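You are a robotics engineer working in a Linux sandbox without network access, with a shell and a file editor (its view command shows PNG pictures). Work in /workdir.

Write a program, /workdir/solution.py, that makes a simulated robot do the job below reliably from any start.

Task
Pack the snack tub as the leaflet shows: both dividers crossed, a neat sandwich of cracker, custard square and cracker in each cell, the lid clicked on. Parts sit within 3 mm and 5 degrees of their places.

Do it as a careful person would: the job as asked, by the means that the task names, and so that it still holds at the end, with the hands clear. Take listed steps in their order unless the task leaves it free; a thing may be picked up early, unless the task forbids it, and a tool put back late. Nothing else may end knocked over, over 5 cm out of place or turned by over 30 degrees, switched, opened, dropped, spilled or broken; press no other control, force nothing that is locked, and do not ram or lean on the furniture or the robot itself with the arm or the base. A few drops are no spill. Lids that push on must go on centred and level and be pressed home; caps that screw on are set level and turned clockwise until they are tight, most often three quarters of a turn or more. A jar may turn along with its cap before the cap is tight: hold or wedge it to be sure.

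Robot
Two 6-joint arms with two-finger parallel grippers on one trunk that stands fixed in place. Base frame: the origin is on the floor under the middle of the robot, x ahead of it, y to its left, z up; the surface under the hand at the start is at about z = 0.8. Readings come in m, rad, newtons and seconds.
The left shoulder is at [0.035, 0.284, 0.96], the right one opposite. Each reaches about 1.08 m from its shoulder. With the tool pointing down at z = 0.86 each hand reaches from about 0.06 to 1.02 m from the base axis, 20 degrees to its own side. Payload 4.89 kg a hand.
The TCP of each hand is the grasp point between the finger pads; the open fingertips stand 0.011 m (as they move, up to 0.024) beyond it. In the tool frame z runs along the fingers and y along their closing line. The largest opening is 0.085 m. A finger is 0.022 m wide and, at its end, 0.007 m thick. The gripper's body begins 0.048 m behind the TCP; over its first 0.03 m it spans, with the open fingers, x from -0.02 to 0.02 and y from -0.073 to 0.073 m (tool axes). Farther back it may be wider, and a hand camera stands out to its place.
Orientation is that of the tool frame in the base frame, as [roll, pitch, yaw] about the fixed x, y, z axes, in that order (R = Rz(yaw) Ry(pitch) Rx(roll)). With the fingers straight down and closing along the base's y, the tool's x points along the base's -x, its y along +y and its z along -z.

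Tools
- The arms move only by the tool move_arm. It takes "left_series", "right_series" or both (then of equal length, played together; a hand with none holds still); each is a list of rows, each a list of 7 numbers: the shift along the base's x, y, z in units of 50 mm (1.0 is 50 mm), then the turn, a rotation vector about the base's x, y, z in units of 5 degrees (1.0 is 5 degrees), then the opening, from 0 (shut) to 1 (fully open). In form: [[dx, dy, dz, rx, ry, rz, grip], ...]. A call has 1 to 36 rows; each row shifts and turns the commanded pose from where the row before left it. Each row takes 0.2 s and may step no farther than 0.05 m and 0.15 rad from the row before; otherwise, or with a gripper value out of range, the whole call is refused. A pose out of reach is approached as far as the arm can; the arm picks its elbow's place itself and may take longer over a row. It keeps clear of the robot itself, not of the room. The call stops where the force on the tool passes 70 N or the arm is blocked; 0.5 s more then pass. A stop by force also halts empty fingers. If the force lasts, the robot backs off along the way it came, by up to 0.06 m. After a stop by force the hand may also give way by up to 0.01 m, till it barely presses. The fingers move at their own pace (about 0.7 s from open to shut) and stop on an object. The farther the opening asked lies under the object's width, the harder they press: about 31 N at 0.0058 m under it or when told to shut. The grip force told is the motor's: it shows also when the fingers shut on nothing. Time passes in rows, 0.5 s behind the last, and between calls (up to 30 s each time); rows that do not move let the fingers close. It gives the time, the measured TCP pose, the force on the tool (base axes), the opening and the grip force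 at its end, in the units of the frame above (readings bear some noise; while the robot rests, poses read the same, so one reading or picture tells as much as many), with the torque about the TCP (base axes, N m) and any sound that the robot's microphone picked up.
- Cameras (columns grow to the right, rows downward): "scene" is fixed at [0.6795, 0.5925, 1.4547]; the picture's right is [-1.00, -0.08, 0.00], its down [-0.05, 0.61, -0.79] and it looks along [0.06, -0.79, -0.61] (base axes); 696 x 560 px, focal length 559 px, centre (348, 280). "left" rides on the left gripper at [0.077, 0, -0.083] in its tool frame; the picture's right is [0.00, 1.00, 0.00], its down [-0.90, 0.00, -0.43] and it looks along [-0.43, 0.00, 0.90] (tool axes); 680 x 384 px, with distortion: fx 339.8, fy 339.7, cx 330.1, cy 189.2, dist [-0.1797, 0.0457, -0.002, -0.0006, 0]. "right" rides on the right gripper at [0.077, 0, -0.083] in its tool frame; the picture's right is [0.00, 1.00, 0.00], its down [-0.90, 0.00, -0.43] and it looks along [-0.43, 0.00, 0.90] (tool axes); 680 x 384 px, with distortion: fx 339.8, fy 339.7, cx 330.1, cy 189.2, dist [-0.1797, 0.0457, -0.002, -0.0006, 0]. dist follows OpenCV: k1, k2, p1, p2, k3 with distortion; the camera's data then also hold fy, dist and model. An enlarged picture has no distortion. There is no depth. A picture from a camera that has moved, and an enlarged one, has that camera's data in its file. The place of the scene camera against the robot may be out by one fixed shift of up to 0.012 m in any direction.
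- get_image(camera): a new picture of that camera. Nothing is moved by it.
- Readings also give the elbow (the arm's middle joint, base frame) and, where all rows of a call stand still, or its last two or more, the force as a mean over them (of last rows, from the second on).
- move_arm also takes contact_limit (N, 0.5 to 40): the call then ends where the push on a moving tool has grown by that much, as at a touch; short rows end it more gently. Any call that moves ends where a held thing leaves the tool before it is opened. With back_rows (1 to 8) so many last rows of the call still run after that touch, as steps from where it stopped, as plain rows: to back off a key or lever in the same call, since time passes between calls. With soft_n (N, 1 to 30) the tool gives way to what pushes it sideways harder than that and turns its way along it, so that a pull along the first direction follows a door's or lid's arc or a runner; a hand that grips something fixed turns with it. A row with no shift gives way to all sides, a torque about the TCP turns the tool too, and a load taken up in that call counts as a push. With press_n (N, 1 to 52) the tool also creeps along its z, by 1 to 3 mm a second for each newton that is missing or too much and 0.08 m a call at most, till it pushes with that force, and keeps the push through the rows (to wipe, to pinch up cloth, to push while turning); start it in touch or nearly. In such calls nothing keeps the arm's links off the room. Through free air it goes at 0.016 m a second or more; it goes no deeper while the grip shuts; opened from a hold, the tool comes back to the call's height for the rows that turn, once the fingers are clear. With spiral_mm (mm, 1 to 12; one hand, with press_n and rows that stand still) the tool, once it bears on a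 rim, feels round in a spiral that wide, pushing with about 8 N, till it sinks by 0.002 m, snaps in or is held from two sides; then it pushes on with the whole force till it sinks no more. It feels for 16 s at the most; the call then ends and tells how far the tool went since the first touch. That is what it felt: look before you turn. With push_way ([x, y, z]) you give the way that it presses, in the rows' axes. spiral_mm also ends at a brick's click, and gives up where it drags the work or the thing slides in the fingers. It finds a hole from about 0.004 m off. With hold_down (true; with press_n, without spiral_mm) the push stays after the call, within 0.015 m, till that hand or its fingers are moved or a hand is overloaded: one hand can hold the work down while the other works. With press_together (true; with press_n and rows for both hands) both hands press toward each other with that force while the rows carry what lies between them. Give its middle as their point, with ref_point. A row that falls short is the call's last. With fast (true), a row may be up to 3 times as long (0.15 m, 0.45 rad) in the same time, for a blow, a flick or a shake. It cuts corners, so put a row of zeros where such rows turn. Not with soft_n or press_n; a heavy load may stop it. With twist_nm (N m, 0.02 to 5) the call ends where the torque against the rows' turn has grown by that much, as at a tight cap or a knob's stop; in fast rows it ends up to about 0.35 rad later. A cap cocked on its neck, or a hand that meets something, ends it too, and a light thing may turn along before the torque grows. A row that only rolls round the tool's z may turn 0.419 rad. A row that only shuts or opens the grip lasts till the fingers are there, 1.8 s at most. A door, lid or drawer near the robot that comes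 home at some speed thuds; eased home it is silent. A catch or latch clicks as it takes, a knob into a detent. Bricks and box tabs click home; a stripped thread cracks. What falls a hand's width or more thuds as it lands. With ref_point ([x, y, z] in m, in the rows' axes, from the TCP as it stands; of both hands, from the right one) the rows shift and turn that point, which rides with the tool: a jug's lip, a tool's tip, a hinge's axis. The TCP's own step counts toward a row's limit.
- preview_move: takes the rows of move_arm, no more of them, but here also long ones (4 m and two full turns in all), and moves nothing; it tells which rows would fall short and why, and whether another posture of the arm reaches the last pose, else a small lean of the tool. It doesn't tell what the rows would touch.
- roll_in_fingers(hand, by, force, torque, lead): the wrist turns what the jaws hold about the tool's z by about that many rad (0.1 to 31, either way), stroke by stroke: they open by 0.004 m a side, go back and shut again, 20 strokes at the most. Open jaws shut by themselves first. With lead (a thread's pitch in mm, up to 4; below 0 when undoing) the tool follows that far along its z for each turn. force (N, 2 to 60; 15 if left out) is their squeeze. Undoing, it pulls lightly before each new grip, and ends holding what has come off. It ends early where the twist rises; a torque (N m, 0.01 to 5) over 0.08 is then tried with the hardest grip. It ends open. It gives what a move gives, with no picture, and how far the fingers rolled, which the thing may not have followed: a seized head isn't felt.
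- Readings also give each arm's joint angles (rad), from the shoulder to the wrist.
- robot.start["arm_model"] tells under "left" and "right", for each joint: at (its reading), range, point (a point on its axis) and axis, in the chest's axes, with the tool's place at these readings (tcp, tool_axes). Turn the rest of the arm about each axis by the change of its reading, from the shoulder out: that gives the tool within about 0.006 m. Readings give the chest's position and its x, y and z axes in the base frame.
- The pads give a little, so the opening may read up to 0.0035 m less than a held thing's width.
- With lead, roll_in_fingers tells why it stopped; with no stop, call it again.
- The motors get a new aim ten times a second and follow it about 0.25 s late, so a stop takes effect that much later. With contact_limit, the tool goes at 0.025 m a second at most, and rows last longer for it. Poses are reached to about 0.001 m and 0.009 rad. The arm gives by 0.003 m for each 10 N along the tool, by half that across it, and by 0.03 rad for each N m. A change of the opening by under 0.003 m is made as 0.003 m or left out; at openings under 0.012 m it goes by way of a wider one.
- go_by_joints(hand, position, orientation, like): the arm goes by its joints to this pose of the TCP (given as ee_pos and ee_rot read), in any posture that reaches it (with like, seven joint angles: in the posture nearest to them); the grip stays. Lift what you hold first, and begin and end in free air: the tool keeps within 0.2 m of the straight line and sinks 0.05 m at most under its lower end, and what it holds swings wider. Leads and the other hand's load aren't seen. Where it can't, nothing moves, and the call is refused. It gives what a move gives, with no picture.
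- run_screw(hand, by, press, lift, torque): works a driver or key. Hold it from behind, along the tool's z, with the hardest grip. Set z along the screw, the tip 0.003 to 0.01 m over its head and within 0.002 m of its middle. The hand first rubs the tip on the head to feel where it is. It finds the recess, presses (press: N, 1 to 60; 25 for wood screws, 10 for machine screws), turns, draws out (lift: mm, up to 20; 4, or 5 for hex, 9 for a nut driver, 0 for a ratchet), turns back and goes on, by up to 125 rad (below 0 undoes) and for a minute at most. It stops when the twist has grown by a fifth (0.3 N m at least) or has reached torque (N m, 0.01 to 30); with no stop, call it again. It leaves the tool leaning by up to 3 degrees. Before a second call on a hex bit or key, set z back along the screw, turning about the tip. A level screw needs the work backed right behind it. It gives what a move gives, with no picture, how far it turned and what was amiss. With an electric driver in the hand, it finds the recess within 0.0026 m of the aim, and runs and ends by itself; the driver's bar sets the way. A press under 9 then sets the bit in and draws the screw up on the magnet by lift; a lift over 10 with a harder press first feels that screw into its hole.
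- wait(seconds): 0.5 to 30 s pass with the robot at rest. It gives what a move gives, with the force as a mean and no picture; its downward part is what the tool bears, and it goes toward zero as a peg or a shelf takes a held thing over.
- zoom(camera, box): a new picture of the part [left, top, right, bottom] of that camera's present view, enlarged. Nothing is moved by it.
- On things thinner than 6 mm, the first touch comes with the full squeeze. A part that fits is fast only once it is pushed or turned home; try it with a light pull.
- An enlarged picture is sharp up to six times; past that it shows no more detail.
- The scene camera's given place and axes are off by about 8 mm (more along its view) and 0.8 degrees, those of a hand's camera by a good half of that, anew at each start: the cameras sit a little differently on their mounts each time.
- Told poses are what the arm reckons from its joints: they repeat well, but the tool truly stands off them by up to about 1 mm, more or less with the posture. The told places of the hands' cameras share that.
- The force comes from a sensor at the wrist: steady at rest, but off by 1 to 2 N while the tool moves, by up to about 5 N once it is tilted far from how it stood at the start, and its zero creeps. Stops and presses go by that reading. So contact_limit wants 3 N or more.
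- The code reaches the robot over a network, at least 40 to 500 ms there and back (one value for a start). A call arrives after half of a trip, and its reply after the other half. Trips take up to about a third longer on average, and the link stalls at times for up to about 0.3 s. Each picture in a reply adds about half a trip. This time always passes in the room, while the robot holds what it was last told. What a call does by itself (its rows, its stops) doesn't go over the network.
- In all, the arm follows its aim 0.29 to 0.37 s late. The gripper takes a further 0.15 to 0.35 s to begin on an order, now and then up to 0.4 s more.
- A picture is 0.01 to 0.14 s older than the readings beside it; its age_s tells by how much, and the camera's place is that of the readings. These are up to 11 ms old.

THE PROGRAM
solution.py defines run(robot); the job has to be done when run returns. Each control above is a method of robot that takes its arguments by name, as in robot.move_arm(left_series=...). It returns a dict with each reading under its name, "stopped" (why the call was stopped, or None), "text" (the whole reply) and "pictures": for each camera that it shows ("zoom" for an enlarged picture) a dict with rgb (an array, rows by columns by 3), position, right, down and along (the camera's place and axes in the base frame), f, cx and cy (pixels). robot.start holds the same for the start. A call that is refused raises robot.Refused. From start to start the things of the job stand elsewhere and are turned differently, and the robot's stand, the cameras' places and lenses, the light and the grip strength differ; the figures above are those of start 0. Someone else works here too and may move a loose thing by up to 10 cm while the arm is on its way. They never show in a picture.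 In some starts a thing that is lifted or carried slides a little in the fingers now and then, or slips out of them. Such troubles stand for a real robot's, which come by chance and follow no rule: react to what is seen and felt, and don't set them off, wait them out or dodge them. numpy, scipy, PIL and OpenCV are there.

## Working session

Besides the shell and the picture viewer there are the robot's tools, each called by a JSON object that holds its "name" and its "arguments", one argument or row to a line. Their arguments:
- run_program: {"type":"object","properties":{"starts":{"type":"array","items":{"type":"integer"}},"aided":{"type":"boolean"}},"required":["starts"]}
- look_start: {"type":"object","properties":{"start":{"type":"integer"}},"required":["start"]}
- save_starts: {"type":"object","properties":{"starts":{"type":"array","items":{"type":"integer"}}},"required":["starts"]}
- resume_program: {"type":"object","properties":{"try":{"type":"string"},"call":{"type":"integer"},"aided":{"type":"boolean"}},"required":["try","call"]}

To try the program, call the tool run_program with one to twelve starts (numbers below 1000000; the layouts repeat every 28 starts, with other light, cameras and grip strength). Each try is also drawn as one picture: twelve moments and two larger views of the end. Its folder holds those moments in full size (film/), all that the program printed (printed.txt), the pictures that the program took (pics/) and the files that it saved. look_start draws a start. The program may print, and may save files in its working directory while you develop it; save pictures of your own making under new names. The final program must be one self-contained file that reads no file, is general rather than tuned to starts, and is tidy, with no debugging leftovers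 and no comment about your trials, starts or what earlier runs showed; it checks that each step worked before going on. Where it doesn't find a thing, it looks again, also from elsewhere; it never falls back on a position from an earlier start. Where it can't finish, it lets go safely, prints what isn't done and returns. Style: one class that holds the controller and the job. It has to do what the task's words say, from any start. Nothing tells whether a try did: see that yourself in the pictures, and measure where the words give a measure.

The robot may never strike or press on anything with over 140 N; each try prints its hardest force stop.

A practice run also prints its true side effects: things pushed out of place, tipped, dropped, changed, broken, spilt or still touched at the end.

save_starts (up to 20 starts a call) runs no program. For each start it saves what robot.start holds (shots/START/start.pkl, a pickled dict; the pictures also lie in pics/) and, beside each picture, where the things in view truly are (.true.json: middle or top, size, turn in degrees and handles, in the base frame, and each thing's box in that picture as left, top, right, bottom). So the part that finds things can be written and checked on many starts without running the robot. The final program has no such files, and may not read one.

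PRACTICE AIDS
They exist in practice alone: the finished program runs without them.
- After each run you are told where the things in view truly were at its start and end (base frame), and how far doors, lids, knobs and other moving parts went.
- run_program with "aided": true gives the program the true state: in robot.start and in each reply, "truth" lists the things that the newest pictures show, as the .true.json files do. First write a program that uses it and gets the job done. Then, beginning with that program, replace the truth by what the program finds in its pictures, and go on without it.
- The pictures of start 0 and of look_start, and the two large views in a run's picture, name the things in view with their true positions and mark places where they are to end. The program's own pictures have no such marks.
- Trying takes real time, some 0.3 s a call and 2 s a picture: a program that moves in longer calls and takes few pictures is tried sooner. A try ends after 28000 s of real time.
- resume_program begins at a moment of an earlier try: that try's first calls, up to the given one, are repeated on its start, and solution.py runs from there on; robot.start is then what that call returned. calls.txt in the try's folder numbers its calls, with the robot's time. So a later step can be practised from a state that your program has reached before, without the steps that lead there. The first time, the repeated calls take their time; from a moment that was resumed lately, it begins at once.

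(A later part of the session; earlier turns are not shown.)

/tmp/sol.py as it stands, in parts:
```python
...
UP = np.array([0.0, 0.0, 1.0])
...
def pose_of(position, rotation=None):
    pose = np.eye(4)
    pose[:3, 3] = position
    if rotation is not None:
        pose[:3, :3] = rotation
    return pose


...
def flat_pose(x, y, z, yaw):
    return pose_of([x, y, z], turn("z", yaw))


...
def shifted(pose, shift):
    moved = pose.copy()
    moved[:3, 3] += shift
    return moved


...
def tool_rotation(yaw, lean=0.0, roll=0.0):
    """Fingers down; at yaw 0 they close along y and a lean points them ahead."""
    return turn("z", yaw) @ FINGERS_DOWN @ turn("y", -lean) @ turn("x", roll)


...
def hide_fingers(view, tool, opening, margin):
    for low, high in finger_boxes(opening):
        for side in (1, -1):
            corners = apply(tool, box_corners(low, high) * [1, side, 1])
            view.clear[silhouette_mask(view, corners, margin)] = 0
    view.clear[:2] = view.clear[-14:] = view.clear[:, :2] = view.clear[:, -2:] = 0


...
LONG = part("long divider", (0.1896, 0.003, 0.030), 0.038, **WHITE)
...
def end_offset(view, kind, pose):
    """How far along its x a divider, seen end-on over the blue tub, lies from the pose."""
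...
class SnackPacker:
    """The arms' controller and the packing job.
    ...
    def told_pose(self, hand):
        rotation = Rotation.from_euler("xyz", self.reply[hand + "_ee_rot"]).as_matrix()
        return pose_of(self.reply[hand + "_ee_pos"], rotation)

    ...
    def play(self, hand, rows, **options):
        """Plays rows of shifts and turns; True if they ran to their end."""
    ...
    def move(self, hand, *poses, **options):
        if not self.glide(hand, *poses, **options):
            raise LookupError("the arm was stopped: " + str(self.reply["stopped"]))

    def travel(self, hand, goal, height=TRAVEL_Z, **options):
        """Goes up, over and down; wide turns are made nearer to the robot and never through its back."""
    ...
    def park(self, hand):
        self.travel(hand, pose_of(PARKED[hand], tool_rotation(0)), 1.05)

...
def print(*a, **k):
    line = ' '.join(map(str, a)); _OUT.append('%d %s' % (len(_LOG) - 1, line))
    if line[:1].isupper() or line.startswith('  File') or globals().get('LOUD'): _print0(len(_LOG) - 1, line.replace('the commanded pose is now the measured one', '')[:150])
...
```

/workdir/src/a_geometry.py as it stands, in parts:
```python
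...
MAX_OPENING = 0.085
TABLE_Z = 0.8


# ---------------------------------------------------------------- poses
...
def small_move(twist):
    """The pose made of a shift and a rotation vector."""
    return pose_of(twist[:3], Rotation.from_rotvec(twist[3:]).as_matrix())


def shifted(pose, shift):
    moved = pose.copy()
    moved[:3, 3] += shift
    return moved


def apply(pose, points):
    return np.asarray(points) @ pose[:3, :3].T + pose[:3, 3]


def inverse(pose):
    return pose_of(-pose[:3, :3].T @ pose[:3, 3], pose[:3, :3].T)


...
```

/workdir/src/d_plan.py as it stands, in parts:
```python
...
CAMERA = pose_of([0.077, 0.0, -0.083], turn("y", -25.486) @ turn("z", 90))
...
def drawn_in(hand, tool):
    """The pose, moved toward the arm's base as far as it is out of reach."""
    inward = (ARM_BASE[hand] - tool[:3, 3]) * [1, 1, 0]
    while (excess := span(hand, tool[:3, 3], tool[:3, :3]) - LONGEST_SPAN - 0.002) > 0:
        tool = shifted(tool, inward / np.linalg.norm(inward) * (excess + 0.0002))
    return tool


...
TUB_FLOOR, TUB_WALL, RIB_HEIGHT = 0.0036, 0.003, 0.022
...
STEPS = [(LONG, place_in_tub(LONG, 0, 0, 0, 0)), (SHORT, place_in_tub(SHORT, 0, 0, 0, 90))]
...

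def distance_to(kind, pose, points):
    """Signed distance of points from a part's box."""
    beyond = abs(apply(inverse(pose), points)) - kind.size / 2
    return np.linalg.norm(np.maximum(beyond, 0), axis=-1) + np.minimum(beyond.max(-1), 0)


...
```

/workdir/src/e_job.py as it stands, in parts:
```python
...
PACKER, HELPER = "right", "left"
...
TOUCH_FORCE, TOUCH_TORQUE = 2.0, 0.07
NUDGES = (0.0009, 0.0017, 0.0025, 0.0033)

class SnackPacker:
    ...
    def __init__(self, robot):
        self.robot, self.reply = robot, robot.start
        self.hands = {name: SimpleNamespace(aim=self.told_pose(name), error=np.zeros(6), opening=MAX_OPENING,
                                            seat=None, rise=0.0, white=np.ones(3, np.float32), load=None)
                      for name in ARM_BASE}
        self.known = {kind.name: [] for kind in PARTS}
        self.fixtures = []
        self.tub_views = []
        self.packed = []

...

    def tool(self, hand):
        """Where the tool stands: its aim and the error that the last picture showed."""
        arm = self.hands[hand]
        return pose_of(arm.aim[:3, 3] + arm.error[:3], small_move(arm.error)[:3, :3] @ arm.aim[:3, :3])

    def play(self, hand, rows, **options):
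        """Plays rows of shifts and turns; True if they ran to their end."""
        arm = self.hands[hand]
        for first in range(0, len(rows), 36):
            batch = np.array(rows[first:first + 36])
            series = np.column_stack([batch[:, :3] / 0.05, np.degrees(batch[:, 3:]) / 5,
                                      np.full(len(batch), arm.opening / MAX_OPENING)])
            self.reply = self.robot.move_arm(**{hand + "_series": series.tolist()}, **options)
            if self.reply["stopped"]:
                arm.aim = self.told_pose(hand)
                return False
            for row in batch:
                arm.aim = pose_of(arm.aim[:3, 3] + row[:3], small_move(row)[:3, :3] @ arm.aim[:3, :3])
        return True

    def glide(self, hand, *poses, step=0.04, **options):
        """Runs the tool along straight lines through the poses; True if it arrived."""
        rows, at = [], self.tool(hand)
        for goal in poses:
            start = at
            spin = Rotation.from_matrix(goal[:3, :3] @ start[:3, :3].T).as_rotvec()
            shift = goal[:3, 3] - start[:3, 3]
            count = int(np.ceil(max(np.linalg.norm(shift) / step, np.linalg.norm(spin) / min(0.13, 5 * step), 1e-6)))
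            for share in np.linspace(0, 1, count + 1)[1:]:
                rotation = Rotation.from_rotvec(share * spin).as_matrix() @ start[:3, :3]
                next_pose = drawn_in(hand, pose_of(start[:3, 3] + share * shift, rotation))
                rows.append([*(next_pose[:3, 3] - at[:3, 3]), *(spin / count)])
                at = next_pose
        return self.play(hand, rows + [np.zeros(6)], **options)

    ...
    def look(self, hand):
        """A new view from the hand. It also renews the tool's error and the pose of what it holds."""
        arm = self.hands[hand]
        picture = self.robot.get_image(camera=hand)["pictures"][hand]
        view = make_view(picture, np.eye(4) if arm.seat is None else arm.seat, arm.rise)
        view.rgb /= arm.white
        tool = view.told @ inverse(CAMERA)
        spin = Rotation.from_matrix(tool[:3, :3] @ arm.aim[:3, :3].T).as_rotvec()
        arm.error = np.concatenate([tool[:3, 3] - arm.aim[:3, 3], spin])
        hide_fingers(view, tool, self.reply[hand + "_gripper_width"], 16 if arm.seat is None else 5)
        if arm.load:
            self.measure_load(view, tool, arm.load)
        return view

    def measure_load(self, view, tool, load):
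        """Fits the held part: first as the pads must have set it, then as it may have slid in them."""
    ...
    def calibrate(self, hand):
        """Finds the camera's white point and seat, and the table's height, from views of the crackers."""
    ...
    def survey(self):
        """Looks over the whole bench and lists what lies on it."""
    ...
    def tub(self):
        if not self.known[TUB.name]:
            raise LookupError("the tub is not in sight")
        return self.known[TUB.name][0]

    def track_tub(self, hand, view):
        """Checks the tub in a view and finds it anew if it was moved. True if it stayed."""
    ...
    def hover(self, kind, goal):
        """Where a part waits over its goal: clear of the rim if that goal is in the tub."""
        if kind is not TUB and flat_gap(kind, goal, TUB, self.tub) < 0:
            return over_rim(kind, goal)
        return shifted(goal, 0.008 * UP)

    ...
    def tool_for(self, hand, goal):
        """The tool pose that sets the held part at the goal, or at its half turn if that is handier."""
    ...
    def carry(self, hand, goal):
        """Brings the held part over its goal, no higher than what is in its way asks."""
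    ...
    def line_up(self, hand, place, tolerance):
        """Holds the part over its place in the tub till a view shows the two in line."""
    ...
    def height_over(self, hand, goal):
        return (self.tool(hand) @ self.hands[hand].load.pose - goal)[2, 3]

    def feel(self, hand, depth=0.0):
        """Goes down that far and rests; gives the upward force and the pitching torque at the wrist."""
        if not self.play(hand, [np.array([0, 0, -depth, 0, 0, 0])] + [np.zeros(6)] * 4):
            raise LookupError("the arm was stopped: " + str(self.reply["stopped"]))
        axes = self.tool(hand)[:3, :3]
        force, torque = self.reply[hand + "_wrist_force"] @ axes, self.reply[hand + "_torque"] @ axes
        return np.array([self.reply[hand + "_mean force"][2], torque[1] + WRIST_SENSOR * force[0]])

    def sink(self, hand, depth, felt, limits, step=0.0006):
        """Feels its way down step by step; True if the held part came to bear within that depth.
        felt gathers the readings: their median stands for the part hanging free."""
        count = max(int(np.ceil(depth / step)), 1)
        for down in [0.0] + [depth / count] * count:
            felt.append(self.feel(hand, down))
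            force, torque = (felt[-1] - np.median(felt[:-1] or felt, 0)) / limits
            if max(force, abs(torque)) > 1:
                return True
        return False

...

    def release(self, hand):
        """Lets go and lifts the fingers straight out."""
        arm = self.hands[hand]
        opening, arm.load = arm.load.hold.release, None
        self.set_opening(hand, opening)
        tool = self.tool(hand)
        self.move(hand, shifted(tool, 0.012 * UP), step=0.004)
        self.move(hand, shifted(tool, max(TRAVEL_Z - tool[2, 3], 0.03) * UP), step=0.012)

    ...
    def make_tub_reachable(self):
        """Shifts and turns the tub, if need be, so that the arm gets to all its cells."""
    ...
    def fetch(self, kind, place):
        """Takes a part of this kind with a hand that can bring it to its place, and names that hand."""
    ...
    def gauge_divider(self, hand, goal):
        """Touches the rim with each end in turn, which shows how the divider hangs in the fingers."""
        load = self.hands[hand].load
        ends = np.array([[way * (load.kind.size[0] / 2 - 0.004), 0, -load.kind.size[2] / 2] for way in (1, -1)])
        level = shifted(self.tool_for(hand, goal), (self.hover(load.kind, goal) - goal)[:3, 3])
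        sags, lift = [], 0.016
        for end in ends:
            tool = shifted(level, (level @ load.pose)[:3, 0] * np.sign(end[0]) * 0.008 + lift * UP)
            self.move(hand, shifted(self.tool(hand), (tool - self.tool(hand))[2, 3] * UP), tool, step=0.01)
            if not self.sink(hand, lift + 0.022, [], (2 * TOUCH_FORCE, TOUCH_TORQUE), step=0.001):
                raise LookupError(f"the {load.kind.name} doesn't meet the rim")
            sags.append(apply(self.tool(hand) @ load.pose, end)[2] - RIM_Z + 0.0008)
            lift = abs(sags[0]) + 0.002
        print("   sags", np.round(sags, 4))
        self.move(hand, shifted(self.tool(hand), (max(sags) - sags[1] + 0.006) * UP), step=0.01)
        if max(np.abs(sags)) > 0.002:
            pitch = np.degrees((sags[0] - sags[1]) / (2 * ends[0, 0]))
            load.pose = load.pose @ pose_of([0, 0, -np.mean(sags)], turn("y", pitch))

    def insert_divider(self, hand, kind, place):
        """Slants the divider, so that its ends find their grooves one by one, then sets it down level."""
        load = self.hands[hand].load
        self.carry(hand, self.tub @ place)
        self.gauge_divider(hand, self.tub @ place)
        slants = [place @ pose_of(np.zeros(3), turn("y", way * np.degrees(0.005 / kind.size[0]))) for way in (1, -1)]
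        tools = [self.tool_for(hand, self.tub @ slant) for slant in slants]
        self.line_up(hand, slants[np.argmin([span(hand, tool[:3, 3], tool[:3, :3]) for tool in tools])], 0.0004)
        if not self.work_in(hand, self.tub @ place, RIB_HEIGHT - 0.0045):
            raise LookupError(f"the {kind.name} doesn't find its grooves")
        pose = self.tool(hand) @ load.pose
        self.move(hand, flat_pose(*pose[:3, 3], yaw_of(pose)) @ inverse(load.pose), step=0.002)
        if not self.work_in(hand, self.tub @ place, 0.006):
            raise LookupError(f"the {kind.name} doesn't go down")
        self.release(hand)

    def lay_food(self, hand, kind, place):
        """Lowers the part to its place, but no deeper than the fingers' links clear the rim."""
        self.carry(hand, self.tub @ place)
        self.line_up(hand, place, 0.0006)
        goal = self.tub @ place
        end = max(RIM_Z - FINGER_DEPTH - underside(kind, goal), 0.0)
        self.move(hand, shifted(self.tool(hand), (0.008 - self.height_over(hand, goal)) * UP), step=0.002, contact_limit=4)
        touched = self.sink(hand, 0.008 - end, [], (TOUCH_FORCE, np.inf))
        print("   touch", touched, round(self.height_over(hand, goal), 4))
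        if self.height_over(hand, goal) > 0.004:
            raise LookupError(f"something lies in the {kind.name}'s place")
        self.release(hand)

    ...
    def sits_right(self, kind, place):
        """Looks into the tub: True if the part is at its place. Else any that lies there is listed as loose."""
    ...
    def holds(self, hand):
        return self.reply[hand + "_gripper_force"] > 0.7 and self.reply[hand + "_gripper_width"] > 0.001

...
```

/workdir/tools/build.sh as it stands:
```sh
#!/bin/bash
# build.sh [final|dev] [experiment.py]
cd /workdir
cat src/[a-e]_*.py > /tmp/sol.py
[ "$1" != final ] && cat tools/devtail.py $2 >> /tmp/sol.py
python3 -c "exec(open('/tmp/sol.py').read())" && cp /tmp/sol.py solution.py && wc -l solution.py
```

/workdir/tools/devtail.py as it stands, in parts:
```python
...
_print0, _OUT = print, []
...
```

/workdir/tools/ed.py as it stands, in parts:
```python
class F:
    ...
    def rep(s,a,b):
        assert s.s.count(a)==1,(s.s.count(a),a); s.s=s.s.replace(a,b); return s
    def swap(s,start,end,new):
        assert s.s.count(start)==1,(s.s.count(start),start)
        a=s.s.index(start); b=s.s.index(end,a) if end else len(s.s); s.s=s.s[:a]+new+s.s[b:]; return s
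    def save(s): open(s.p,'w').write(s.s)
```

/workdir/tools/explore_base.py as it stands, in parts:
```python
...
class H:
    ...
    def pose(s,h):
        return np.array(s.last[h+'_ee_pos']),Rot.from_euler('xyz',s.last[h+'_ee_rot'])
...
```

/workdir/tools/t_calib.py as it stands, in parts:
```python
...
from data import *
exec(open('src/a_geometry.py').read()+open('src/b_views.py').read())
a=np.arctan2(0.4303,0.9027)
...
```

```bash
cd /workdir; sed -n 286,408p src/e_job.py; cat tools/devtail.py tools/x_div.py tools/ed.py
```

```text
        return False

    def obstacles(self, but):
        """All that stands on the table, except what is at the given pose."""
        loose = [(kind, pose) for kind in PARTS for pose in self.known[kind.name] if gap(pose, but) > 0.01]
        return loose + self.fixtures

    # ------------------------------------------------------------ handling

    def choose_grasp(self, hand, kind, pose, goal):
        """The best grasp that reaches both the part and its goal, with the part's turn for it."""
        obstacles = [(other, at) for other, at in self.obstacles(pose) if gap(at, pose) < 0.3 and other is not TUB]
        if kind is not TUB:
            obstacles += [(other, self.tub @ place) for other, place in WALLS + self.packed[:2]]
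        options = []
        for hold in grasps(kind):
            ends = [end for end in turns_of(goal, 180) if reaches(hand, self.hover(kind, end) @ hold.tool)]
            for start in turns_of(pose, kind.period):
                tool = start @ hold.tool
                if not ends or not reaches(hand, shifted(tool, 0.012 * UP)):
                    continue
                swing = min(abs(tool_yaw(end @ hold.tool) - tool_yaw(tool)) for end in ends)
                tight = max(0.006 - finger_clearance(tool, hold.ready, obstacles), 0.0)
                cost = hold.cost + swing / 200 + 1000 * tight
                if kind.thin:
                    cost += 0.6 * (tool[:2, 0] @ (self.tub - pose)[:2, 3] < 0)
                options.append((cost, hold, start))
        return min(options, key=lambda option: option[0])[1:] if options else None

    def hover(self, kind, goal):
        """Where a part waits over its goal: clear of the rim if that goal is in the tub."""
        if kind is not TUB and flat_gap(kind, goal, TUB, self.tub) < 0:
            return over_rim(kind, goal)
        return shifted(goal, 0.008 * UP)

    def pick(self, hand, kind, pose, views, hold):
        """Takes a measured part, checking on the way down that it is still there."""
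        arm = self.hands[hand]
        arm.opening = hold.ready
        for height in (0.035, 0.006 + kind.size[2] / 2 if kind.period == 90.0 else 0.020):
            care = {} if height > 0.03 else dict(step=0.005, contact_limit=4)
            self.travel(hand, shifted(pose @ hold.tool, height * UP), **care)
            view = self.look(hand)
            if fit_pose([view], kind, pose, freedom(0.003, 0.003, yaw=0.03)).support < 0.55:
                raise LookupError(f"the {kind.name} has moved")
            views = views + [view]
            pose = fit_pose(views, kind, pose, LEVEL if kind.thin or kind is TUB else FREE).pose
        tool = pose @ hold.tool
        self.move(hand, shifted(tool, self.tool(hand)[2, 3] * UP - tool[2, 3] * UP))
        if not self.glide(hand, tool, step=0.003, contact_limit=5) and self.tool(hand)[2, 3] - tool[2, 3] > 0.003:
            raise LookupError(f"the fingers met something on their way to the {kind.name}")
        width = self.set_opening(hand, hold.squeeze)
        if abs(width - hold.width + 0.001) > 0.004:
            raise LookupError(f"the fingers closed to {width * 1000:.0f} mm on the {kind.name}")
        centred = inverse(hold.tool)
        centred[[0, 2], 3] = (inverse(self.tool(hand)) @ pose)[[0, 2], 3]
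        arm.load = SimpleNamespace(kind=kind, pose=centred, hold=hold, origin=pose)
        if kind is not TUB:
            self.known[kind.name] = [other for other in self.known[kind.name] if gap(other, pose) > 0.02]
        self.move(hand, shifted(self.tool(hand), (0.006 if kind is TUB else 0.014) * UP), step=0.005)
        self.look(hand)

    def tool_for(self, hand, goal):
        """The tool pose that sets the held part at the goal, or at its half turn if that is handier."""
        load, yaw = self.hands[hand].load, tool_yaw(self.tool(hand))
        tools = [end @ inverse(load.pose) for end in turns_of(goal, 180)]
        rise = self.hover(load.kind, goal)[:3, 3] - goal[:3, 3]

        def cost(tool):
            excess = max(span(hand, tool[:3, 3] + rise, tool[:3, :3]) - LONGEST_SPAN, 0.0)
            return abs(tool_yaw(tool) - yaw) + 1e5 * excess + 1e4 * (abs(tool_yaw(tool)) > WIDEST_YAW + 5)

        return min(tools, key=cost)

    def carry(self, hand, goal):
        """Brings the held part over its goal, no higher than what is in its way asks."""
        load = self.hands[hand].load
        kind = load.kind
        end = shifted(self.tool_for(hand, goal), (self.hover(kind, goal) - goal)[:3, 3])
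        legs = [shifted(end, shift) for shift in way_in(kind, self.tool(hand) @ load.pose, goal, self.tub)]
        for leg in legs + [end]:
            tool = self.tool(hand)
            start, swing = tool @ load.pose, tool_yaw(leg) - tool_yaw(tool)
            way = [flat_pose(*(start + share * (leg @ load.pose - start))[:3, 3], yaw_of(start) + share * swing)
                   for share in np.linspace(0, 1, 12)]
            tops = [top_of(other, at) for other, at in self.obstacles(start)
                    if any(flat_gap(kind, pose, other, at) < (0.004 if kind is TUB else 0.03) for pose in way)]
            margin = 0.006 if kind is TUB else 0.021 if kind.thin else 0.012
            height = max(tops + [TABLE_Z]) + margin + tool[2, 3] - underside(kind, start)
            if leg is not end or kind.thin:
                leg = shifted(leg, (max(height, tool[2, 3]) - leg[2, 3]) * UP)
            self.travel(hand, leg, height, step=0.025)

    def line_up(self, hand, place, tolerance):
        """Holds the part over its place in the tub till a view shows the two in line."""
        load = self.hands[hand].load
        corners = box_corners(-load.kind.size / 2, load.kind.size / 2)
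        for attempt in range(8):
            view = self.look(hand)
            if not self.track_tub(hand, view):
                self.carry(hand, self.tub @ place)
                continue
            if load.kind.thin:
                load.pose = load.pose @ pose_of([end_offset(view, load.kind, self.tool(hand) @ load.pose), 0, 0])
            goal = self.tub @ place
            tool = shifted(self.tool_for(hand, goal), (self.hover(load.kind, goal) - goal)[:3, 3])
            miss = abs(apply(tool @ load.pose, corners) - apply(self.tool(hand) @ load.pose, corners))[:, :2].max()
            if miss < tolerance * (1 + attempt / 4):
                return
            self.move(hand, tool, step=0.005)
        raise LookupError(f"the {load.kind.name} doesn't come into line with the tub")

    def height_over(self, hand, goal):
        return (self.tool(hand) @ self.hands[hand].load.pose - goal)[2, 3]

    def feel(self, hand, depth=0.0):
        """Goes down that far and rests; gives the upward force and the pitching torque at the wrist."""
        if not self.play(hand, [np.array([0, 0, -depth, 0, 0, 0])] + [np.zeros(6)] * 4):
            raise LookupError("the arm was stopped: " + str(self.reply["stopped"]))
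        axes = self.tool(hand)[:3, :3]
        force, torque = self.reply[hand + "_wrist_force"] @ axes, self.reply[hand + "_torque"] @ axes
        return np.array([self.reply[hand + "_mean force"][2], torque[1] + WRIST_SENSOR * force[0]])



# ---- development harness ----
import pickle as _pk, traceback as _tb, time as _time
_LOG = []
_print0, _OUT = print, []
def print(*a, **k):
    line = ' '.join(map(str, a)); _OUT.append('%d %s' % (len(_LOG) - 1, line))
    if line[:1].isupper() or line.startswith('  File') or globals().get('LOUD'): _print0(len(_LOG) - 1, line.replace('the commanded pose is now the measured one', '')[:150])
class _Recorder:
    def __init__(self, robot):
        self._r, self.start, self.Refused = robot, robot.start, robot.Refused
        _LOG.append(dict(call='start', args={}, reply=robot.start, notes=[]))
    def __getattr__(self, name):
        fn = getattr(self._r, name)
        def call(**kw):
            reply = fn(**kw)
            import sys
            f, st = sys._getframe(1), []
            while f:
                if 'self' in f.f_locals and f.f_code.co_name not in ('call', 'play', 'glide', 'wrapped'): st.append(f.f_code.co_name)
                f = f.f_back
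            _LOG.append(dict(call=name, args=kw, reply=reply, stack=st[::-1], notes=[]))
            return reply
        return call
_fit0, _view0 = fit_pose, make_view
def make_view(*a, **k):
    v = _view0(*a, **k); v.index = len(_LOG) - 1; return v
def fit_pose(views, kind, pose, freedom, shift=0.0, swing=0.0):
    import sys
    r = _fit0(views, kind, pose, freedom, shift, swing)
    if _LOG: _LOG[-1]['notes'].append(dict(by=sys._getframe(1).f_code.co_name, kind=kind.name, views=[v.index for v in views], prior=pose, freedom=freedom, shift=shift, swing=swing, pose=r.pose, support=r.support, seen=r.seen, strength=r.strength, growth=r.growth))
    return r
_look0 = SnackPacker.look
def _look(self, hand):
    n = len(_LOG); arm = self.hands[hand]
    try: return _look0(self, hand)
    finally:
        if len(_LOG) > n: _LOG[n]['state'] = dict(seat=arm.seat, rise=arm.rise, white=arm.white, width=self.reply[hand + '_gripper_width'], load=None if not arm.load else (arm.load.kind.name, arm.load.pose, arm.load.hold.tool), error=arm.error.copy(), known={k: list(v) for k, v in self.known.items()}, fixtures=[(k.name, p) for k, p in self.fixtures])
SnackPacker.look = _look
_run0 = run
def run(robot):
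    try:
        (globals().get('experiment') or _run0)(_Recorder(robot))
    except Exception:
        _print0(*[l for l in _tb.format_exc().splitlines() if l.startswith("  File") or not l.startswith(" ")][-3:], sep="\n")
    finally:
        open('out.txt', 'w').write('\n'.join(_OUT) + '\n')
        with open('log.pkl', 'wb') as f: _pk.dump(_LOG, f)
def experiment(robot):
    """insert each divider several times with deliberate errors"""
    P=SnackPacker(robot); rng=np.random.default_rng(int(abs(robot.start['right_ee_pos'][0])*1e4))
    for hand in (PACKER, HELPER): P.calibrate(hand)
    P.survey(); P.make_tub_reachable()
    line_up,release,gauge=P.line_up,P.release,P.gauge_divider
    def off_line(hand,place,tol):
        line_up(hand,place,tol); load=P.hands[hand].load
        P.e=e=rng.uniform(-1,1,3)*[1.2,1.2,1.4]*1e-3
        d=flat_pose(e[0],e[1],0,np.degrees(2*e[2]/load.kind.size[0]))
        P.move(hand,P.tool(hand)@load.pose@d@inverse(load.pose),step=0.003)
    P.line_up=off_line; P.release=lambda hand:None
    for kind,place in STEPS[:2]:
        hand=P.fetch(kind,place)
        for k in range(4):
            n=len(_LOG); P.gauge_divider=gauge if k==0 else lambda *a:P.move(hand,shifted(P.tool(hand),-0.012*UP))
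            try: P.insert_divider(hand,kind,place); ok=True
            except LookupError as t: ok=str(t)
            T=[t for t in P.reply['truth'] if t['name']==kind.name]; U=[t for t in P.reply['truth'] if t['name']=='snack tub']
            print('Try',kind.name[:5],(P.e*1e3).round(1),ok,len(_LOG)-n,T and T[0]['tilt'],U and U[0]['centre'][:2])
            if k<3:
                P.move(hand,shifted(P.tool(hand),(0.055-P.height_over(hand,P.tub@place))*UP),step=0.002)
        release(hand); print('Sits',P.sits_right(kind,place)); P.packed.append((kind,place))
class F:
    def __init__(s,p): s.p='/workdir/src/'+p; s.s=open(s.p).read()
    def rep(s,a,b):
        assert s.s.count(a)==1,(s.s.count(a),a); s.s=s.s.replace(a,b); return s
    def swap(s,start,end,new):
        assert s.s.count(start)==1,(s.s.count(start),start)
        a=s.s.index(start); b=s.s.index(end,a) if end else len(s.s); s.s=s.s[:a]+new+s.s[b:]; return s
    def save(s): open(s.p,'w').write(s.s)
```

```bash
cd /workdir; cat tools/dbg.py | head -120; cat tools/x_gap.py; cat tools/t_z.py
```

```text
"""dbg.py run [list a b | show i j k ...]"""
import sys; sys.path.insert(0,'/workdir/tools')
from data import *
exec(libs('a','b','c','d')); G=globals()
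KINDS={k.name:k for k in (TUB,LID,CRACKER,CUSTARD,LONG,SHORT)}
TN={'tub':'snack tub','lid':'snack tub lid','cracker':'plain cracker'}
def getview(L,i):
    e=L[i]; st=e['state']; h=e['args']['camera']
    v=make_view(e['reply']['pictures'][h],np.eye(4) if st['seat'] is None else st['seat'],st['rise']); v.rgb/=st['white']
    v.tool=v.told@inverse(CAMERA); hide_fingers(v,v.tool,st['width'],5); v.index=i; return v
def truth_err(L,i,kind,pose):
    T=[t for t in (L[i]['reply'].get('truth') or []) if t['name']==TN.get(kind,kind)]
    if not T: return ''
    t=min(T,key=lambda t:np.linalg.norm(np.array(t['centre'])-pose[:3,3])); c=np.array(t['centre'])
    if kind=='lid': c[2]-=0.008
    return 'err %s y%.0f t%.0f/%.0f'%(((pose[:3,3]-c)*1e3).round(1),wrap(yaw_of(pose)-t['yaw'],KINDS[kind].period),tilt_of(pose),t['tilt'])
def listing(L,a,b,moves=True):
    for i in range(a,min(b,len(L))):
        e=L[i]; r=e['reply']
        if e['call']=='move_arm':
            h='right' if 'right_series' in e['args'] else 'left'
            if moves or r['stopped']: print(i,'/'.join(e['stack'][-3:]),len(e['args'][h+'_series']),np.array(r[h+'_ee_pos']),'F',r[h+'_wrist_force'],'w %.1f %.1fN'%(r[h+'_gripper_width']*1e3,r[h+'_gripper_force']),(r['stopped'] or '')[:70])
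        elif e['call']=='get_image':
            print(i,'IMG','/'.join(e['stack'][-3:-1]))
            for n in e['notes']:
                if n['by']!='detect' or len(e['notes'])<5: print('     ',n['by'],n['kind'],'sup %.2f str %.2f seen %.2f g%.1f'%(n['support'],n.get('strength',0),n['seen'],n.get('growth',0)*1e3),n['pose'][:3,3],'%.2f'%yaw_of(n['pose']),truth_err(L,i,n['kind'],n['pose']))
def show(L,ids,out='a.png',cols=2,scale=1):
    ims=[]
    for i in ids:
        v=getview(L,i); fits=[(KINDS[n['kind']],n['pose']) for e in L[i:i+2] for n in e['notes'] if i in n['views']]
        ims.append(draw(G,v,fits))
    sheet(ims,out,cols,scale,ids)
def moved(L,thr=0.0025):
    last={}
    for i,e in enumerate(L):
        for t in (e['reply'].get('truth') or []):
            c=np.array(t['centre']); l=last.setdefault(t['name'],[])
            if l and min(np.linalg.norm(c-o) for o in l[-8:])>thr and not e.get('state',{}).get('load',None): print(i,'/'.join(e.get('stack',[])[-4:-2]),t['name'],c,t['yaw'],t['tilt'])
            if not l or min(np.linalg.norm(c-o) for o in l)>thr: l.append(c)
if __name__=='__main__':
    L=load(sys.argv[1]); n=[int(x) for x in sys.argv[3:]]
    if sys.argv[2]=='list': listing(L,*n)
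    elif sys.argv[2]=='fits': listing(L,*n,moves=False)
    elif sys.argv[2]=='moved': moved(L)
    else: show(L,n)
def experiment(robot):
    """play of the dividers in the tub"""
    P=SnackPacker(robot)
    P.calibrate(PACKER); P.park(HELPER); P.hands[HELPER].seat=np.eye(4); P.hands[HELPER].white=P.hands[PACKER].white
    P.survey(); P.make_tub_reachable()
    for kind,place in STEPS[:2]:
        hand=P.fetch(kind,place); load=P.hands[hand].load
        P.carry(hand,P.tub@place); P.line_up(hand,place,0.0004)
        for low in (0.036,0.025,0.011):
            ok=P.work_in(hand,P.tub@place,low+0.002); base=P.tool(hand); out=[]
            for axis in (0,) if low>0.02 else (0,1):
                rel=[]
                for s in (0.003,-0.003):
                    P.move(hand,shifted(base,base[:3,axis]*s*[1,1,0]),step=0.001)
                    v=P.look(hand); f=fit_pose([v],TUB,P.tub,LEVEL,0.005,1); P.known[TUB.name]=[f.pose]
                    rel.append(apply(inverse(v.told@inverse(CAMERA)),f.pose[:3,3])[axis])
                P.move(hand,shifted(base,base[:3,axis]*0.0004*[1,1,0]),step=0.001); P.move(hand,base)
                out.append(round((rel[1]-rel[0])*1e3,2))
            print('Play',kind.name,ok,round(P.height_over(hand,P.tub@place),4),out)
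        P.work_in(hand,P.tub@place,0.006)
        P.release(hand); print('Sits',P.sits_right(kind,place)); P.packed.append((kind,place))
from dbg import *
L=load(sys.argv[1]); a,b=int(sys.argv[2]),int(sys.argv[3])
def told(r): return pose_of(r['right_ee_pos'],Rotation.from_euler('xyz',r['right_ee_rot']).as_matrix())
aim=told(L[0]['reply']); prev=aim
for i,e in enumerate(L):
    if e['call']!='move_arm' or 'right_series' not in e['args']: continue
    S=np.array(e['args']['right_series']); r=e['reply']; before=aim
    for row in S: aim=pose_of(aim[:3,3]+row[:3]*0.05,Rotation.from_rotvec(np.radians(row[3:6]*5)).as_matrix()@aim[:3,:3])
    t=told(r)
    if r['stopped']: aim=t
    if a<=i<b:
        d=lambda p,q:(np.round((p-q)[:3,3]*1e3,1),np.round(np.degrees(Rotation.from_matrix(p[:3,:3]@q[:3,:3].T).as_rotvec()),2))
        print(i,e['stack'][-2][:6],len(S),'cmd',*d(aim,before),'err',*d(t,aim),r['right_joint angles'][-3:])
```

```bash
cd /workdir; cat > tools/x_res.py <<'EOF'
LOUD=True
def experiment(robot):
    """resolution of small moves"""
    P=SnackPacker(robot); h='right'
    P.park('left')
    base=pose_of([0.75,-0.15,0.93],tool_rotation(20,5)); P.travel(h,base)
    def err():
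        t=P.told_pose(h); return np.concatenate([(t-base)[:3,3]*1e3,np.degrees(Rotation.from_matrix(t[:3,:3]@base[:3,:3].T).as_rotvec())])
    Z=np.zeros(6)
    def tw(x=0,y=0,z=0,rx=0,ry=0,rz=0): return np.array([x/1e3,y/1e3,z/1e3,*np.radians([rx,ry,rz])])
    def series(name,rows,n,idx):
        P.move(h,shifted(base,0.02*UP)@flat_pose(0,0,0,5),base); out=[err()[idx]]
        for k in range(n): P.play(h,rows); out.append(err()[idx])
        print(name,np.round(out,2).tolist(),err().round(1))
    series('x.3',[tw(x=.3),Z],10,0)
    series('y.3',[tw(y=.3),Z],10,1)
    series('z.3',[tw(z=-.3),Z],10,2)
    series('rz.15',[tw(rz=.15),Z],10,5)
    series('ry.15',[tw(ry=.15),Z],10,4)
    series('x.3 by z2',[tw(x=.3,z=2),Z,tw(z=-2),Z],10,0)
    series('y.3 by z2',[tw(y=.3,z=2),Z,tw(z=-2),Z],10,1)
    series('y.3 by y2',[tw(y=-2),Z,tw(y=2.3),Z],10,1)
    series('rz.15 by z2',[tw(rz=.15,z=2),Z,tw(z=-2),Z],10,5)
    series('rz.15 by rz1',[tw(rz=-1),Z,tw(rz=1.15),Z],10,5)
    series('rz.15 by rz2',[tw(rz=-2),Z,tw(rz=2.15),Z],10,5)
    series('ry.15 by ry1',[tw(ry=-1),Z,tw(ry=1.15),Z],10,4)
    series('rz.15 by rx1',[tw(rx=-1,rz=.15),Z,tw(rx=1),Z],10,5)
EOF
tools/build.sh dev tools/x_res.py
```

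```text
1442 solution.py
```

{"name": "run_program", "arguments": {
  "starts": [0],
  "aided": true
}}

```text
start 0: the program ran to its end; ended at 221 s after 145 calls; force stops 0; side effects: none; picture: runs/024_start0/film.png
truly, at the start (base frame, m): snack tub middle [0.894, -0.205, 0.823], turned 91.0 degrees; long divider middle [0.891, -0.437, 0.823], turned -104.0 degrees; short divider middle [0.836, -0.424, 0.823], turned -104.0 degrees; plain cracker middle [0.662, 0.111, 0.817], turned -90.0 degrees; plain cracker middle [0.732, 0.109, 0.817], turned -90.0 degrees; custard square middle [0.649, -0.247, 0.813], turned -93.0 degrees; plain cracker middle [0.66, 0.021, 0.817], turned -92.0 degrees; plain cracker middle [0.73, 0.019, 0.817], turned -93.0 degrees; custard square middle [0.74, -0.354, 0.813], turned -19.0 degrees; plain cracker middle [0.658, -0.069, 0.817], turned -92.0 degrees; plain cracker middle [0.728, -0.071, 0.817], turned -93.0 degrees; custard square middle [0.718, -0.471, 0.805], turned 70.0 degrees; plain cracker middle [0.657, -0.159, 0.817], turned -89.0 degrees; plain cracker middle [0.727, -0.161, 0.817], turned -90.0 degrees; custard square middle [0.759, -0.254, 0.813], turned 168.0 degrees; snack tub lid middle [0.898, 0.083, 0.814], turned -87.0 degrees
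truly, at the end (base frame, m): snack tub middle [0.894, -0.205, 0.823], turned 91.0 degrees; long divider middle [0.891, -0.437, 0.823], turned -104.0 degrees; short divider middle [0.836, -0.424, 0.823], turned -104.0 degrees; plain cracker middle [0.662, 0.111, 0.817], turned -90.0 degrees; plain cracker middle [0.732, 0.109, 0.817], turned -90.0 degrees; custard square middle [0.649, -0.247, 0.813], turned -93.0 degrees; plain cracker middle [0.66, 0.021, 0.817], turned -92.0 degrees; plain cracker middle [0.73, 0.019, 0.817], turned -93.0 degrees; custard square middle [0.74, -0.354, 0.813], turned -19.0 degrees; plain cracker middle [0.658, -0.069, 0.817], turned -92.0 degrees; plain cracker middle [0.728, -0.071, 0.817], turned -93.0 degrees; custard square middle [0.718, -0.471, 0.805], turned 70.0 degrees; plain cracker middle [0.657, -0.159, 0.817], turned -89.0 degrees; plain cracker middle [0.727, -0.161, 0.817], turned -90.0 degrees; custard square middle [0.759, -0.254, 0.813], turned 168.0 degrees; snack tub lid middle [0.898, 0.083, 0.814], turned -87.0 degrees
13 x.3 [-0.5, -0.4, 0.8, 0.8, 0.8, 1.9, 1.9, 1.9, 2.7, 2.7, 2.7] [ 2.7 -0.1 -0.1  0.   0.  -0. ]
24 y.3 [-0.2, 0.0, 0.0, 0.8, 0.8, 0.8, 2.1, 2.1, 2.1, 2.7, 2.7] [-0.4  2.7  0.3  0.2  0.1  0.1]
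35 z.3 [0.3, 0.3, -0.7, -0.7, -0.7, -1.7, -1.6, -1.6, -2.5, -2.3, -2.3] [-0.1 -0.3 -2.3  0.2 -0.   0. ]
46 rz.15 [0.11, 0.11, 0.11, 0.62, 0.62, 0.62, 0.62, 1.08, 1.08, 1.08, 1.59] [ 0.  -0.3 -0.4  0.2  0.1  1.6]
57 ry.15 [-0.02, -0.02, 0.5, 0.5, 0.5, 1.04, 0.94, 0.94, 1.41, 1.41, 1.41] [ 0.2 -0.3  0.1  0.1  1.4  0. ]
68 x.3 by z2 [-0.3, -0.2, 0.6, 0.6, 0.6, 1.9, 1.9, 2.0, 2.0, 2.2, 3.2] [ 3.2  0.1  0.2  0.2 -0.   0. ]
79 y.3 by z2 [0.2, -0.2, -0.2, 1.2, 1.2, 1.2, 1.2, 2.2, 2.2, 2.2, 3.0] [-0.2  3.   0.4  0.   0.1  0.1]
90 y.3 by y2 [-0.1, -0.2, -0.3, 0.8, 0.7, 1.8, 1.7, 1.6, 1.8, 2.9, 2.8] [-0.4  2.8  0.2  0.2  0.1 -0.2]
101 rz.15 by z2 [-0.18, 0.33, 0.33, 0.33, 0.33, 0.79, 0.79, 0.79, 1.31, 1.31, 1.31] [-0.3  0.   0.2  0.2  0.1  1.3]
112 rz.15 by rz1 [-0.01, -0.01, 0.39, 0.39, 0.39, 0.91, 1.14, 1.14, 1.14, 1.19, 1.65] [-0.4 -0.4 -0.1  0.2  0.1  1.7]
123 rz.15 by rz2 [-0.01, 0.11, 0.33, 0.51, 0.51, 1.02, 1.14, 1.02, 1.19, 1.54, 1.54] [-0.5 -0.3  0.3  0.2 -0.   1.5]
134 ry.15 by ry1 [-0.02, -0.0, 0.43, 0.49, 0.49, 0.54, 0.92, 0.96, 1.0, 1.52, 1.48] [-0.1 -0.7  0.7  0.3  1.5 -0.1]
145 rz.15 by rx1 [-0.03, -0.07, 0.21, 0.61, 0.7, 0.71, 0.71, 1.23, 1.23, 1.23, 1.69] [-0.1  0.3  0.   0.  -0.1  1.7]
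```

```bash
cd /workdir/tools; cp -r ../src /tmp/src_bak2; cat > /tmp/e1.py <<'EOF'
from ed import *
F('a_geometry.py').rep('''TABLE_Z = 0.8
''','''TABLE_Z = 0.8
RESOLUTION = np.array([0.001] * 3 + [np.radians(0.5)] * 3)
''').rep('''def shifted(pose, shift):''','''def twist_between(start, goal):
    """The shift and the rotation vector, in base axes, that lead from one pose to the other."""
    return np.concatenate([(goal - start)[:3, 3], Rotation.from_matrix(goal[:3, :3] @ start[:3, :3].T).as_rotvec()])


def twisted(pose, twist):
    return pose_of(pose[:3, 3] + twist[:3], small_move(twist)[:3, :3] @ pose[:3, :3])


def shifted(pose, shift):''').save()
F('d_plan.py').rep('''def distance_to(kind, pose, points):''','''def next_offset(misses):
    """The likeliest sideways offset of a groove, given the offsets at which it was missed."""
    offsets = np.linspace(-0.004, 0.004, 81)
    belief = np.exp(-0.5 * (offsets / 0.0013) ** 2)
    for miss in misses:
        belief *= 1 - 0.9 * np.exp(-0.5 * ((offsets - miss) / 0.0007) ** 4)
    return offsets[belief.argmax()]


def distance_to(kind, pose, points):''').save()
f=F('e_job.py')
f.rep('''NUDGES = (0.0009, 0.0017, 0.0025, 0.0033)''','''NUDGES = [(reach * x, reach * y, reach * y) for reach in (0.001, 0.002, 0.003)
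          for x, y in ((0, 1), (0, -1), (1, 0), (-1, 0), (1, 1), (-1, -1), (1, -1), (-1, 1))]''')
f.rep('''SimpleNamespace(aim=self.told_pose(name), error=np.zeros(6), opening=MAX_OPENING,
                                            seat=None, rise=0.0, white=np.ones(3, np.float32), load=None)''',
'''SimpleNamespace(tool=self.told_pose(name), opening=MAX_OPENING, load=None,
                                            seat=None, rise=0.0, white=np.ones(3, np.float32))''')
f.swap('''    def tool(self, hand):''','''    def play(''','''    def tool(self, hand):
        """Where the tool stands: as the last picture told it, and moved by the rows since."""
        return self.hands[hand].tool

''')
f.rep('''arm.aim = self.told_pose(hand)
''','''arm.tool = shifted(self.told_pose(hand), arm.rise * UP)
''').rep('''arm.aim = pose_of(arm.aim[:3, 3] + row[:3], small_move(row)[:3, :3] @ arm.aim[:3, :3])''','arm.tool = twisted(arm.tool, row)')
f.swap('''        """Runs the tool along straight''','''        return self.play(hand, rows + [np.zeros(6)], **options)''','''        """Runs the tool along straight lines through the poses, in whole steps of the arm's
        resolution; True if it arrived."""
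        rows, at = [], self.tool(hand)
        for goal in poses:
            start, twist = at, np.round(twist_between(at, goal) / RESOLUTION) * RESOLUTION
            count = max(np.linalg.norm(twist[:3]) / step, np.linalg.norm(twist[3:]) / min(0.13, 5 * step), 1)
            for share in np.linspace(0, 1, int(np.ceil(count)) + 1)[1:]:
                next_pose = drawn_in(hand, twisted(start, share * twist))
                rows.append(twist_between(at, next_pose))
                at = next_pose
''')
f.swap('''        tool = view.told @ inverse(CAMERA)
        spin''','''        return view

    def measure_load''','''        arm.tool = view.told @ inverse(CAMERA)
        hide_fingers(view, arm.tool, self.reply[hand + "_gripper_width"], 16 if arm.seat is None else 5)
        if arm.load:
            self.measure_load(view, arm.tool, arm.load)
''').rep("It also renews the tool's error and the pose of what it holds.","It also renews the pose of the tool and of what it holds.")
f.swap('''    def line_up(self''','''    def height_over(''','''    def line_up(self, hand, place):
        """Holds the part over its place in the tub till a view shows the two in line."""
        load = self.hands[hand].load
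        for attempt in range(8):
            view = self.look(hand)
            if not self.track_tub(hand, view):
                self.carry(hand, self.tub @ place)
                continue
            if load.kind.thin:
                load.pose = load.pose @ pose_of([end_offset(view, load.kind, self.tool(hand) @ load.pose), 0, 0])
            goal = self.tub @ place
            tool = shifted(self.tool_for(hand, goal), (self.hover(load.kind, goal) - goal)[:3, 3])
            miss = abs(twist_between(self.tool(hand), tool) / RESOLUTION)
            if np.delete(miss, 2).max() < 0.6 + 0.1 * attempt and miss[2] < 2:
                return
            self.move(hand, tool, step=0.005)
        raise LookupError(f"the {load.kind.name} doesn't come into line with the tub")

''')
f.swap('''    def sink(self''','''    def release(self''','''    def sink(self, hand, depth, force_limit=TOUCH_FORCE, torque_limit=np.inf):
        """Feels its way down by millimetres, that far at most. Once the held part comes to bear,
        it stops and gives the rise in force and torque; else it gives None."""
        free = [self.feel(hand), self.feel(hand)]
        for _ in range(round(depth / RESOLUTION[2])):
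            for down in (RESOLUTION[2], 0.0):
                felt = self.feel(hand, down)
                force, torque = felt - np.median(free, 0)
                if force < force_limit and abs(torque) < torque_limit:
                    free.append(felt)
                    break
            else:
                return force, torque
        return None

    def work_in(self, hand, goal, low_enough):
        """Lowers the held part toward its goal; True if it got low enough. Where it catches, it is
        lifted a little and set over. The torque tells which end of a divider has caught."""
        load = self.hands[hand].load
        half, thin = load.kind.size[0] / 2, load.kind.thin
        goal = self.tool_for(hand, goal) @ load.pose
        aim, misses, nudges = np.zeros(3), {1: [], -1: []}, iter(np.diff([(0, 0, 0)] + NUDGES, axis=0))
        for _ in NUDGES:
            depth = self.height_over(hand, goal) - low_enough + (0.002 if thin else 0.009)
            bearing = self.sink(hand, depth, torque_limit=TOUCH_TORQUE if thin else np.inf)
            height = self.height_over(hand, goal)
            if bearing is None or height < low_enough:
                return True
            force, torque = bearing
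            end = -1 if torque > 0 else 1
            print("  caught at", round(height, 4), round(force, 1), round(torque, 3), (aim * 1e3).round(1))
            if not thin or abs(torque) < 0.035 * force or height < RIB_HEIGHT - 0.006:
                aim += next(nudges)
            elif height > RIB_HEIGHT + 0.003:
                aim[0] -= 0.0005 * end
            else:
                misses[end].append(apply(inverse(goal) @ self.tool(hand) @ load.pose, [end * half, 0, 0])[1])
                aim[end] = next_offset(misses[end])
            aside = flat_pose(aim[0], (aim[1] + aim[-1]) / 2, height + 0.003, np.degrees((aim[1] - aim[-1]) / (2 * half)))
            lifted = shifted(self.tool(hand), 0.003 * UP)
            self.move(hand, lifted, lifted, goal @ aside @ inverse(load.pose), step=0.001)
        return False

''')
f.rep('''if not self.sink(hand, lift + 0.022, [], (2 * TOUCH_FORCE, TOUCH_TORQUE), step=0.001):''','''if not self.sink(hand, lift + 0.022, 2 * TOUCH_FORCE, TOUCH_TORQUE):''')
f.swap('''        """Slants the divider''','''    def lay_food(''','''        """Works the divider into its grooves and pushes it down to the floor."""
        self.carry(hand, self.tub @ place)
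        self.gauge_divider(hand, self.tub @ place)
        self.line_up(hand, place)
        goal = self.tub @ place
        if not self.work_in(hand, goal, RIB_HEIGHT - 0.006 if kind is LONG else 0.010):
            raise LookupError(f"the {kind.name} doesn't find its grooves")
        pushed = self.sink(hand, self.height_over(hand, goal) + 0.002, 6.0)
        print("  pushed", pushed, self.height_over(hand, goal))
        if self.height_over(hand, goal) > 0.003:
            raise LookupError(f"the {kind.name} doesn't go down")
        self.release(hand)

''')
f.rep('self.line_up(hand, place, 0.0006)','self.line_up(hand, place)').rep('self.sink(hand, 0.008 - end, [], (TOUCH_FORCE, np.inf))','self.sink(hand, self.height_over(hand, goal) - end)')
f.save()
EOF
PYTHONPATH=. python3 /tmp/e1.py; sed -i 's/ error=arm.error.copy(),//' devtail.py
cat > x_div.py <<'EOF'
def experiment(robot):
    """insert each divider several times with deliberate errors"""
    P=SnackPacker(robot); rng=np.random.default_rng(int(abs(robot.start['right_ee_pos'][0])*1e4))
    for hand in (PACKER, HELPER): P.calibrate(hand)
    P.survey(); P.make_tub_reachable()
    work_in,release=P.work_in,P.release
    def off_line(hand,goal,low):
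        load=P.hands[hand].load
        P.e=e=rng.uniform(-1,1,3)*[1.0,1.0,1.0]*1e-3
        goal=goal@flat_pose(e[0],e[1],0,np.degrees(2*e[2]/load.kind.size[0]))
        P.move(hand,shifted(P.tool_for(hand,goal),P.height_over(hand,goal)*UP),step=0.003)
        return work_in(hand,goal,low)
    P.work_in=off_line; P.release=lambda hand:None
    for kind,place in STEPS[:2]:
        hand=P.fetch(kind,place)
        for k in range(4):
            n=len(_LOG); m=len(_OUT)
            try: P.insert_divider(hand,kind,place); ok=True
            except LookupError as t: ok=str(t)
            T=[t for t in P.reply['truth'] if t['name']==kind.name]
            print('Try',kind.name[:5],(P.e*1e3).round(1),ok,len(_LOG)-n,T and T[0]['tilt'],[round(float(l.split()[3])*1e3) for l in _OUT[m:] if 'caught' in l])
            if k<3:
                P.move(hand,shifted(P.tool(hand),(0.065-P.height_over(hand,P.tub@place))*UP),step=0.002)
        release(hand); print('Sits',P.sits_right(kind,place)); P.packed.append((kind,place))
EOF
./build.sh dev /workdir/tools/x_div.py; grep -n "arm.aim\|arm.error" ../src/*
```

```text
1462 solution.py
```

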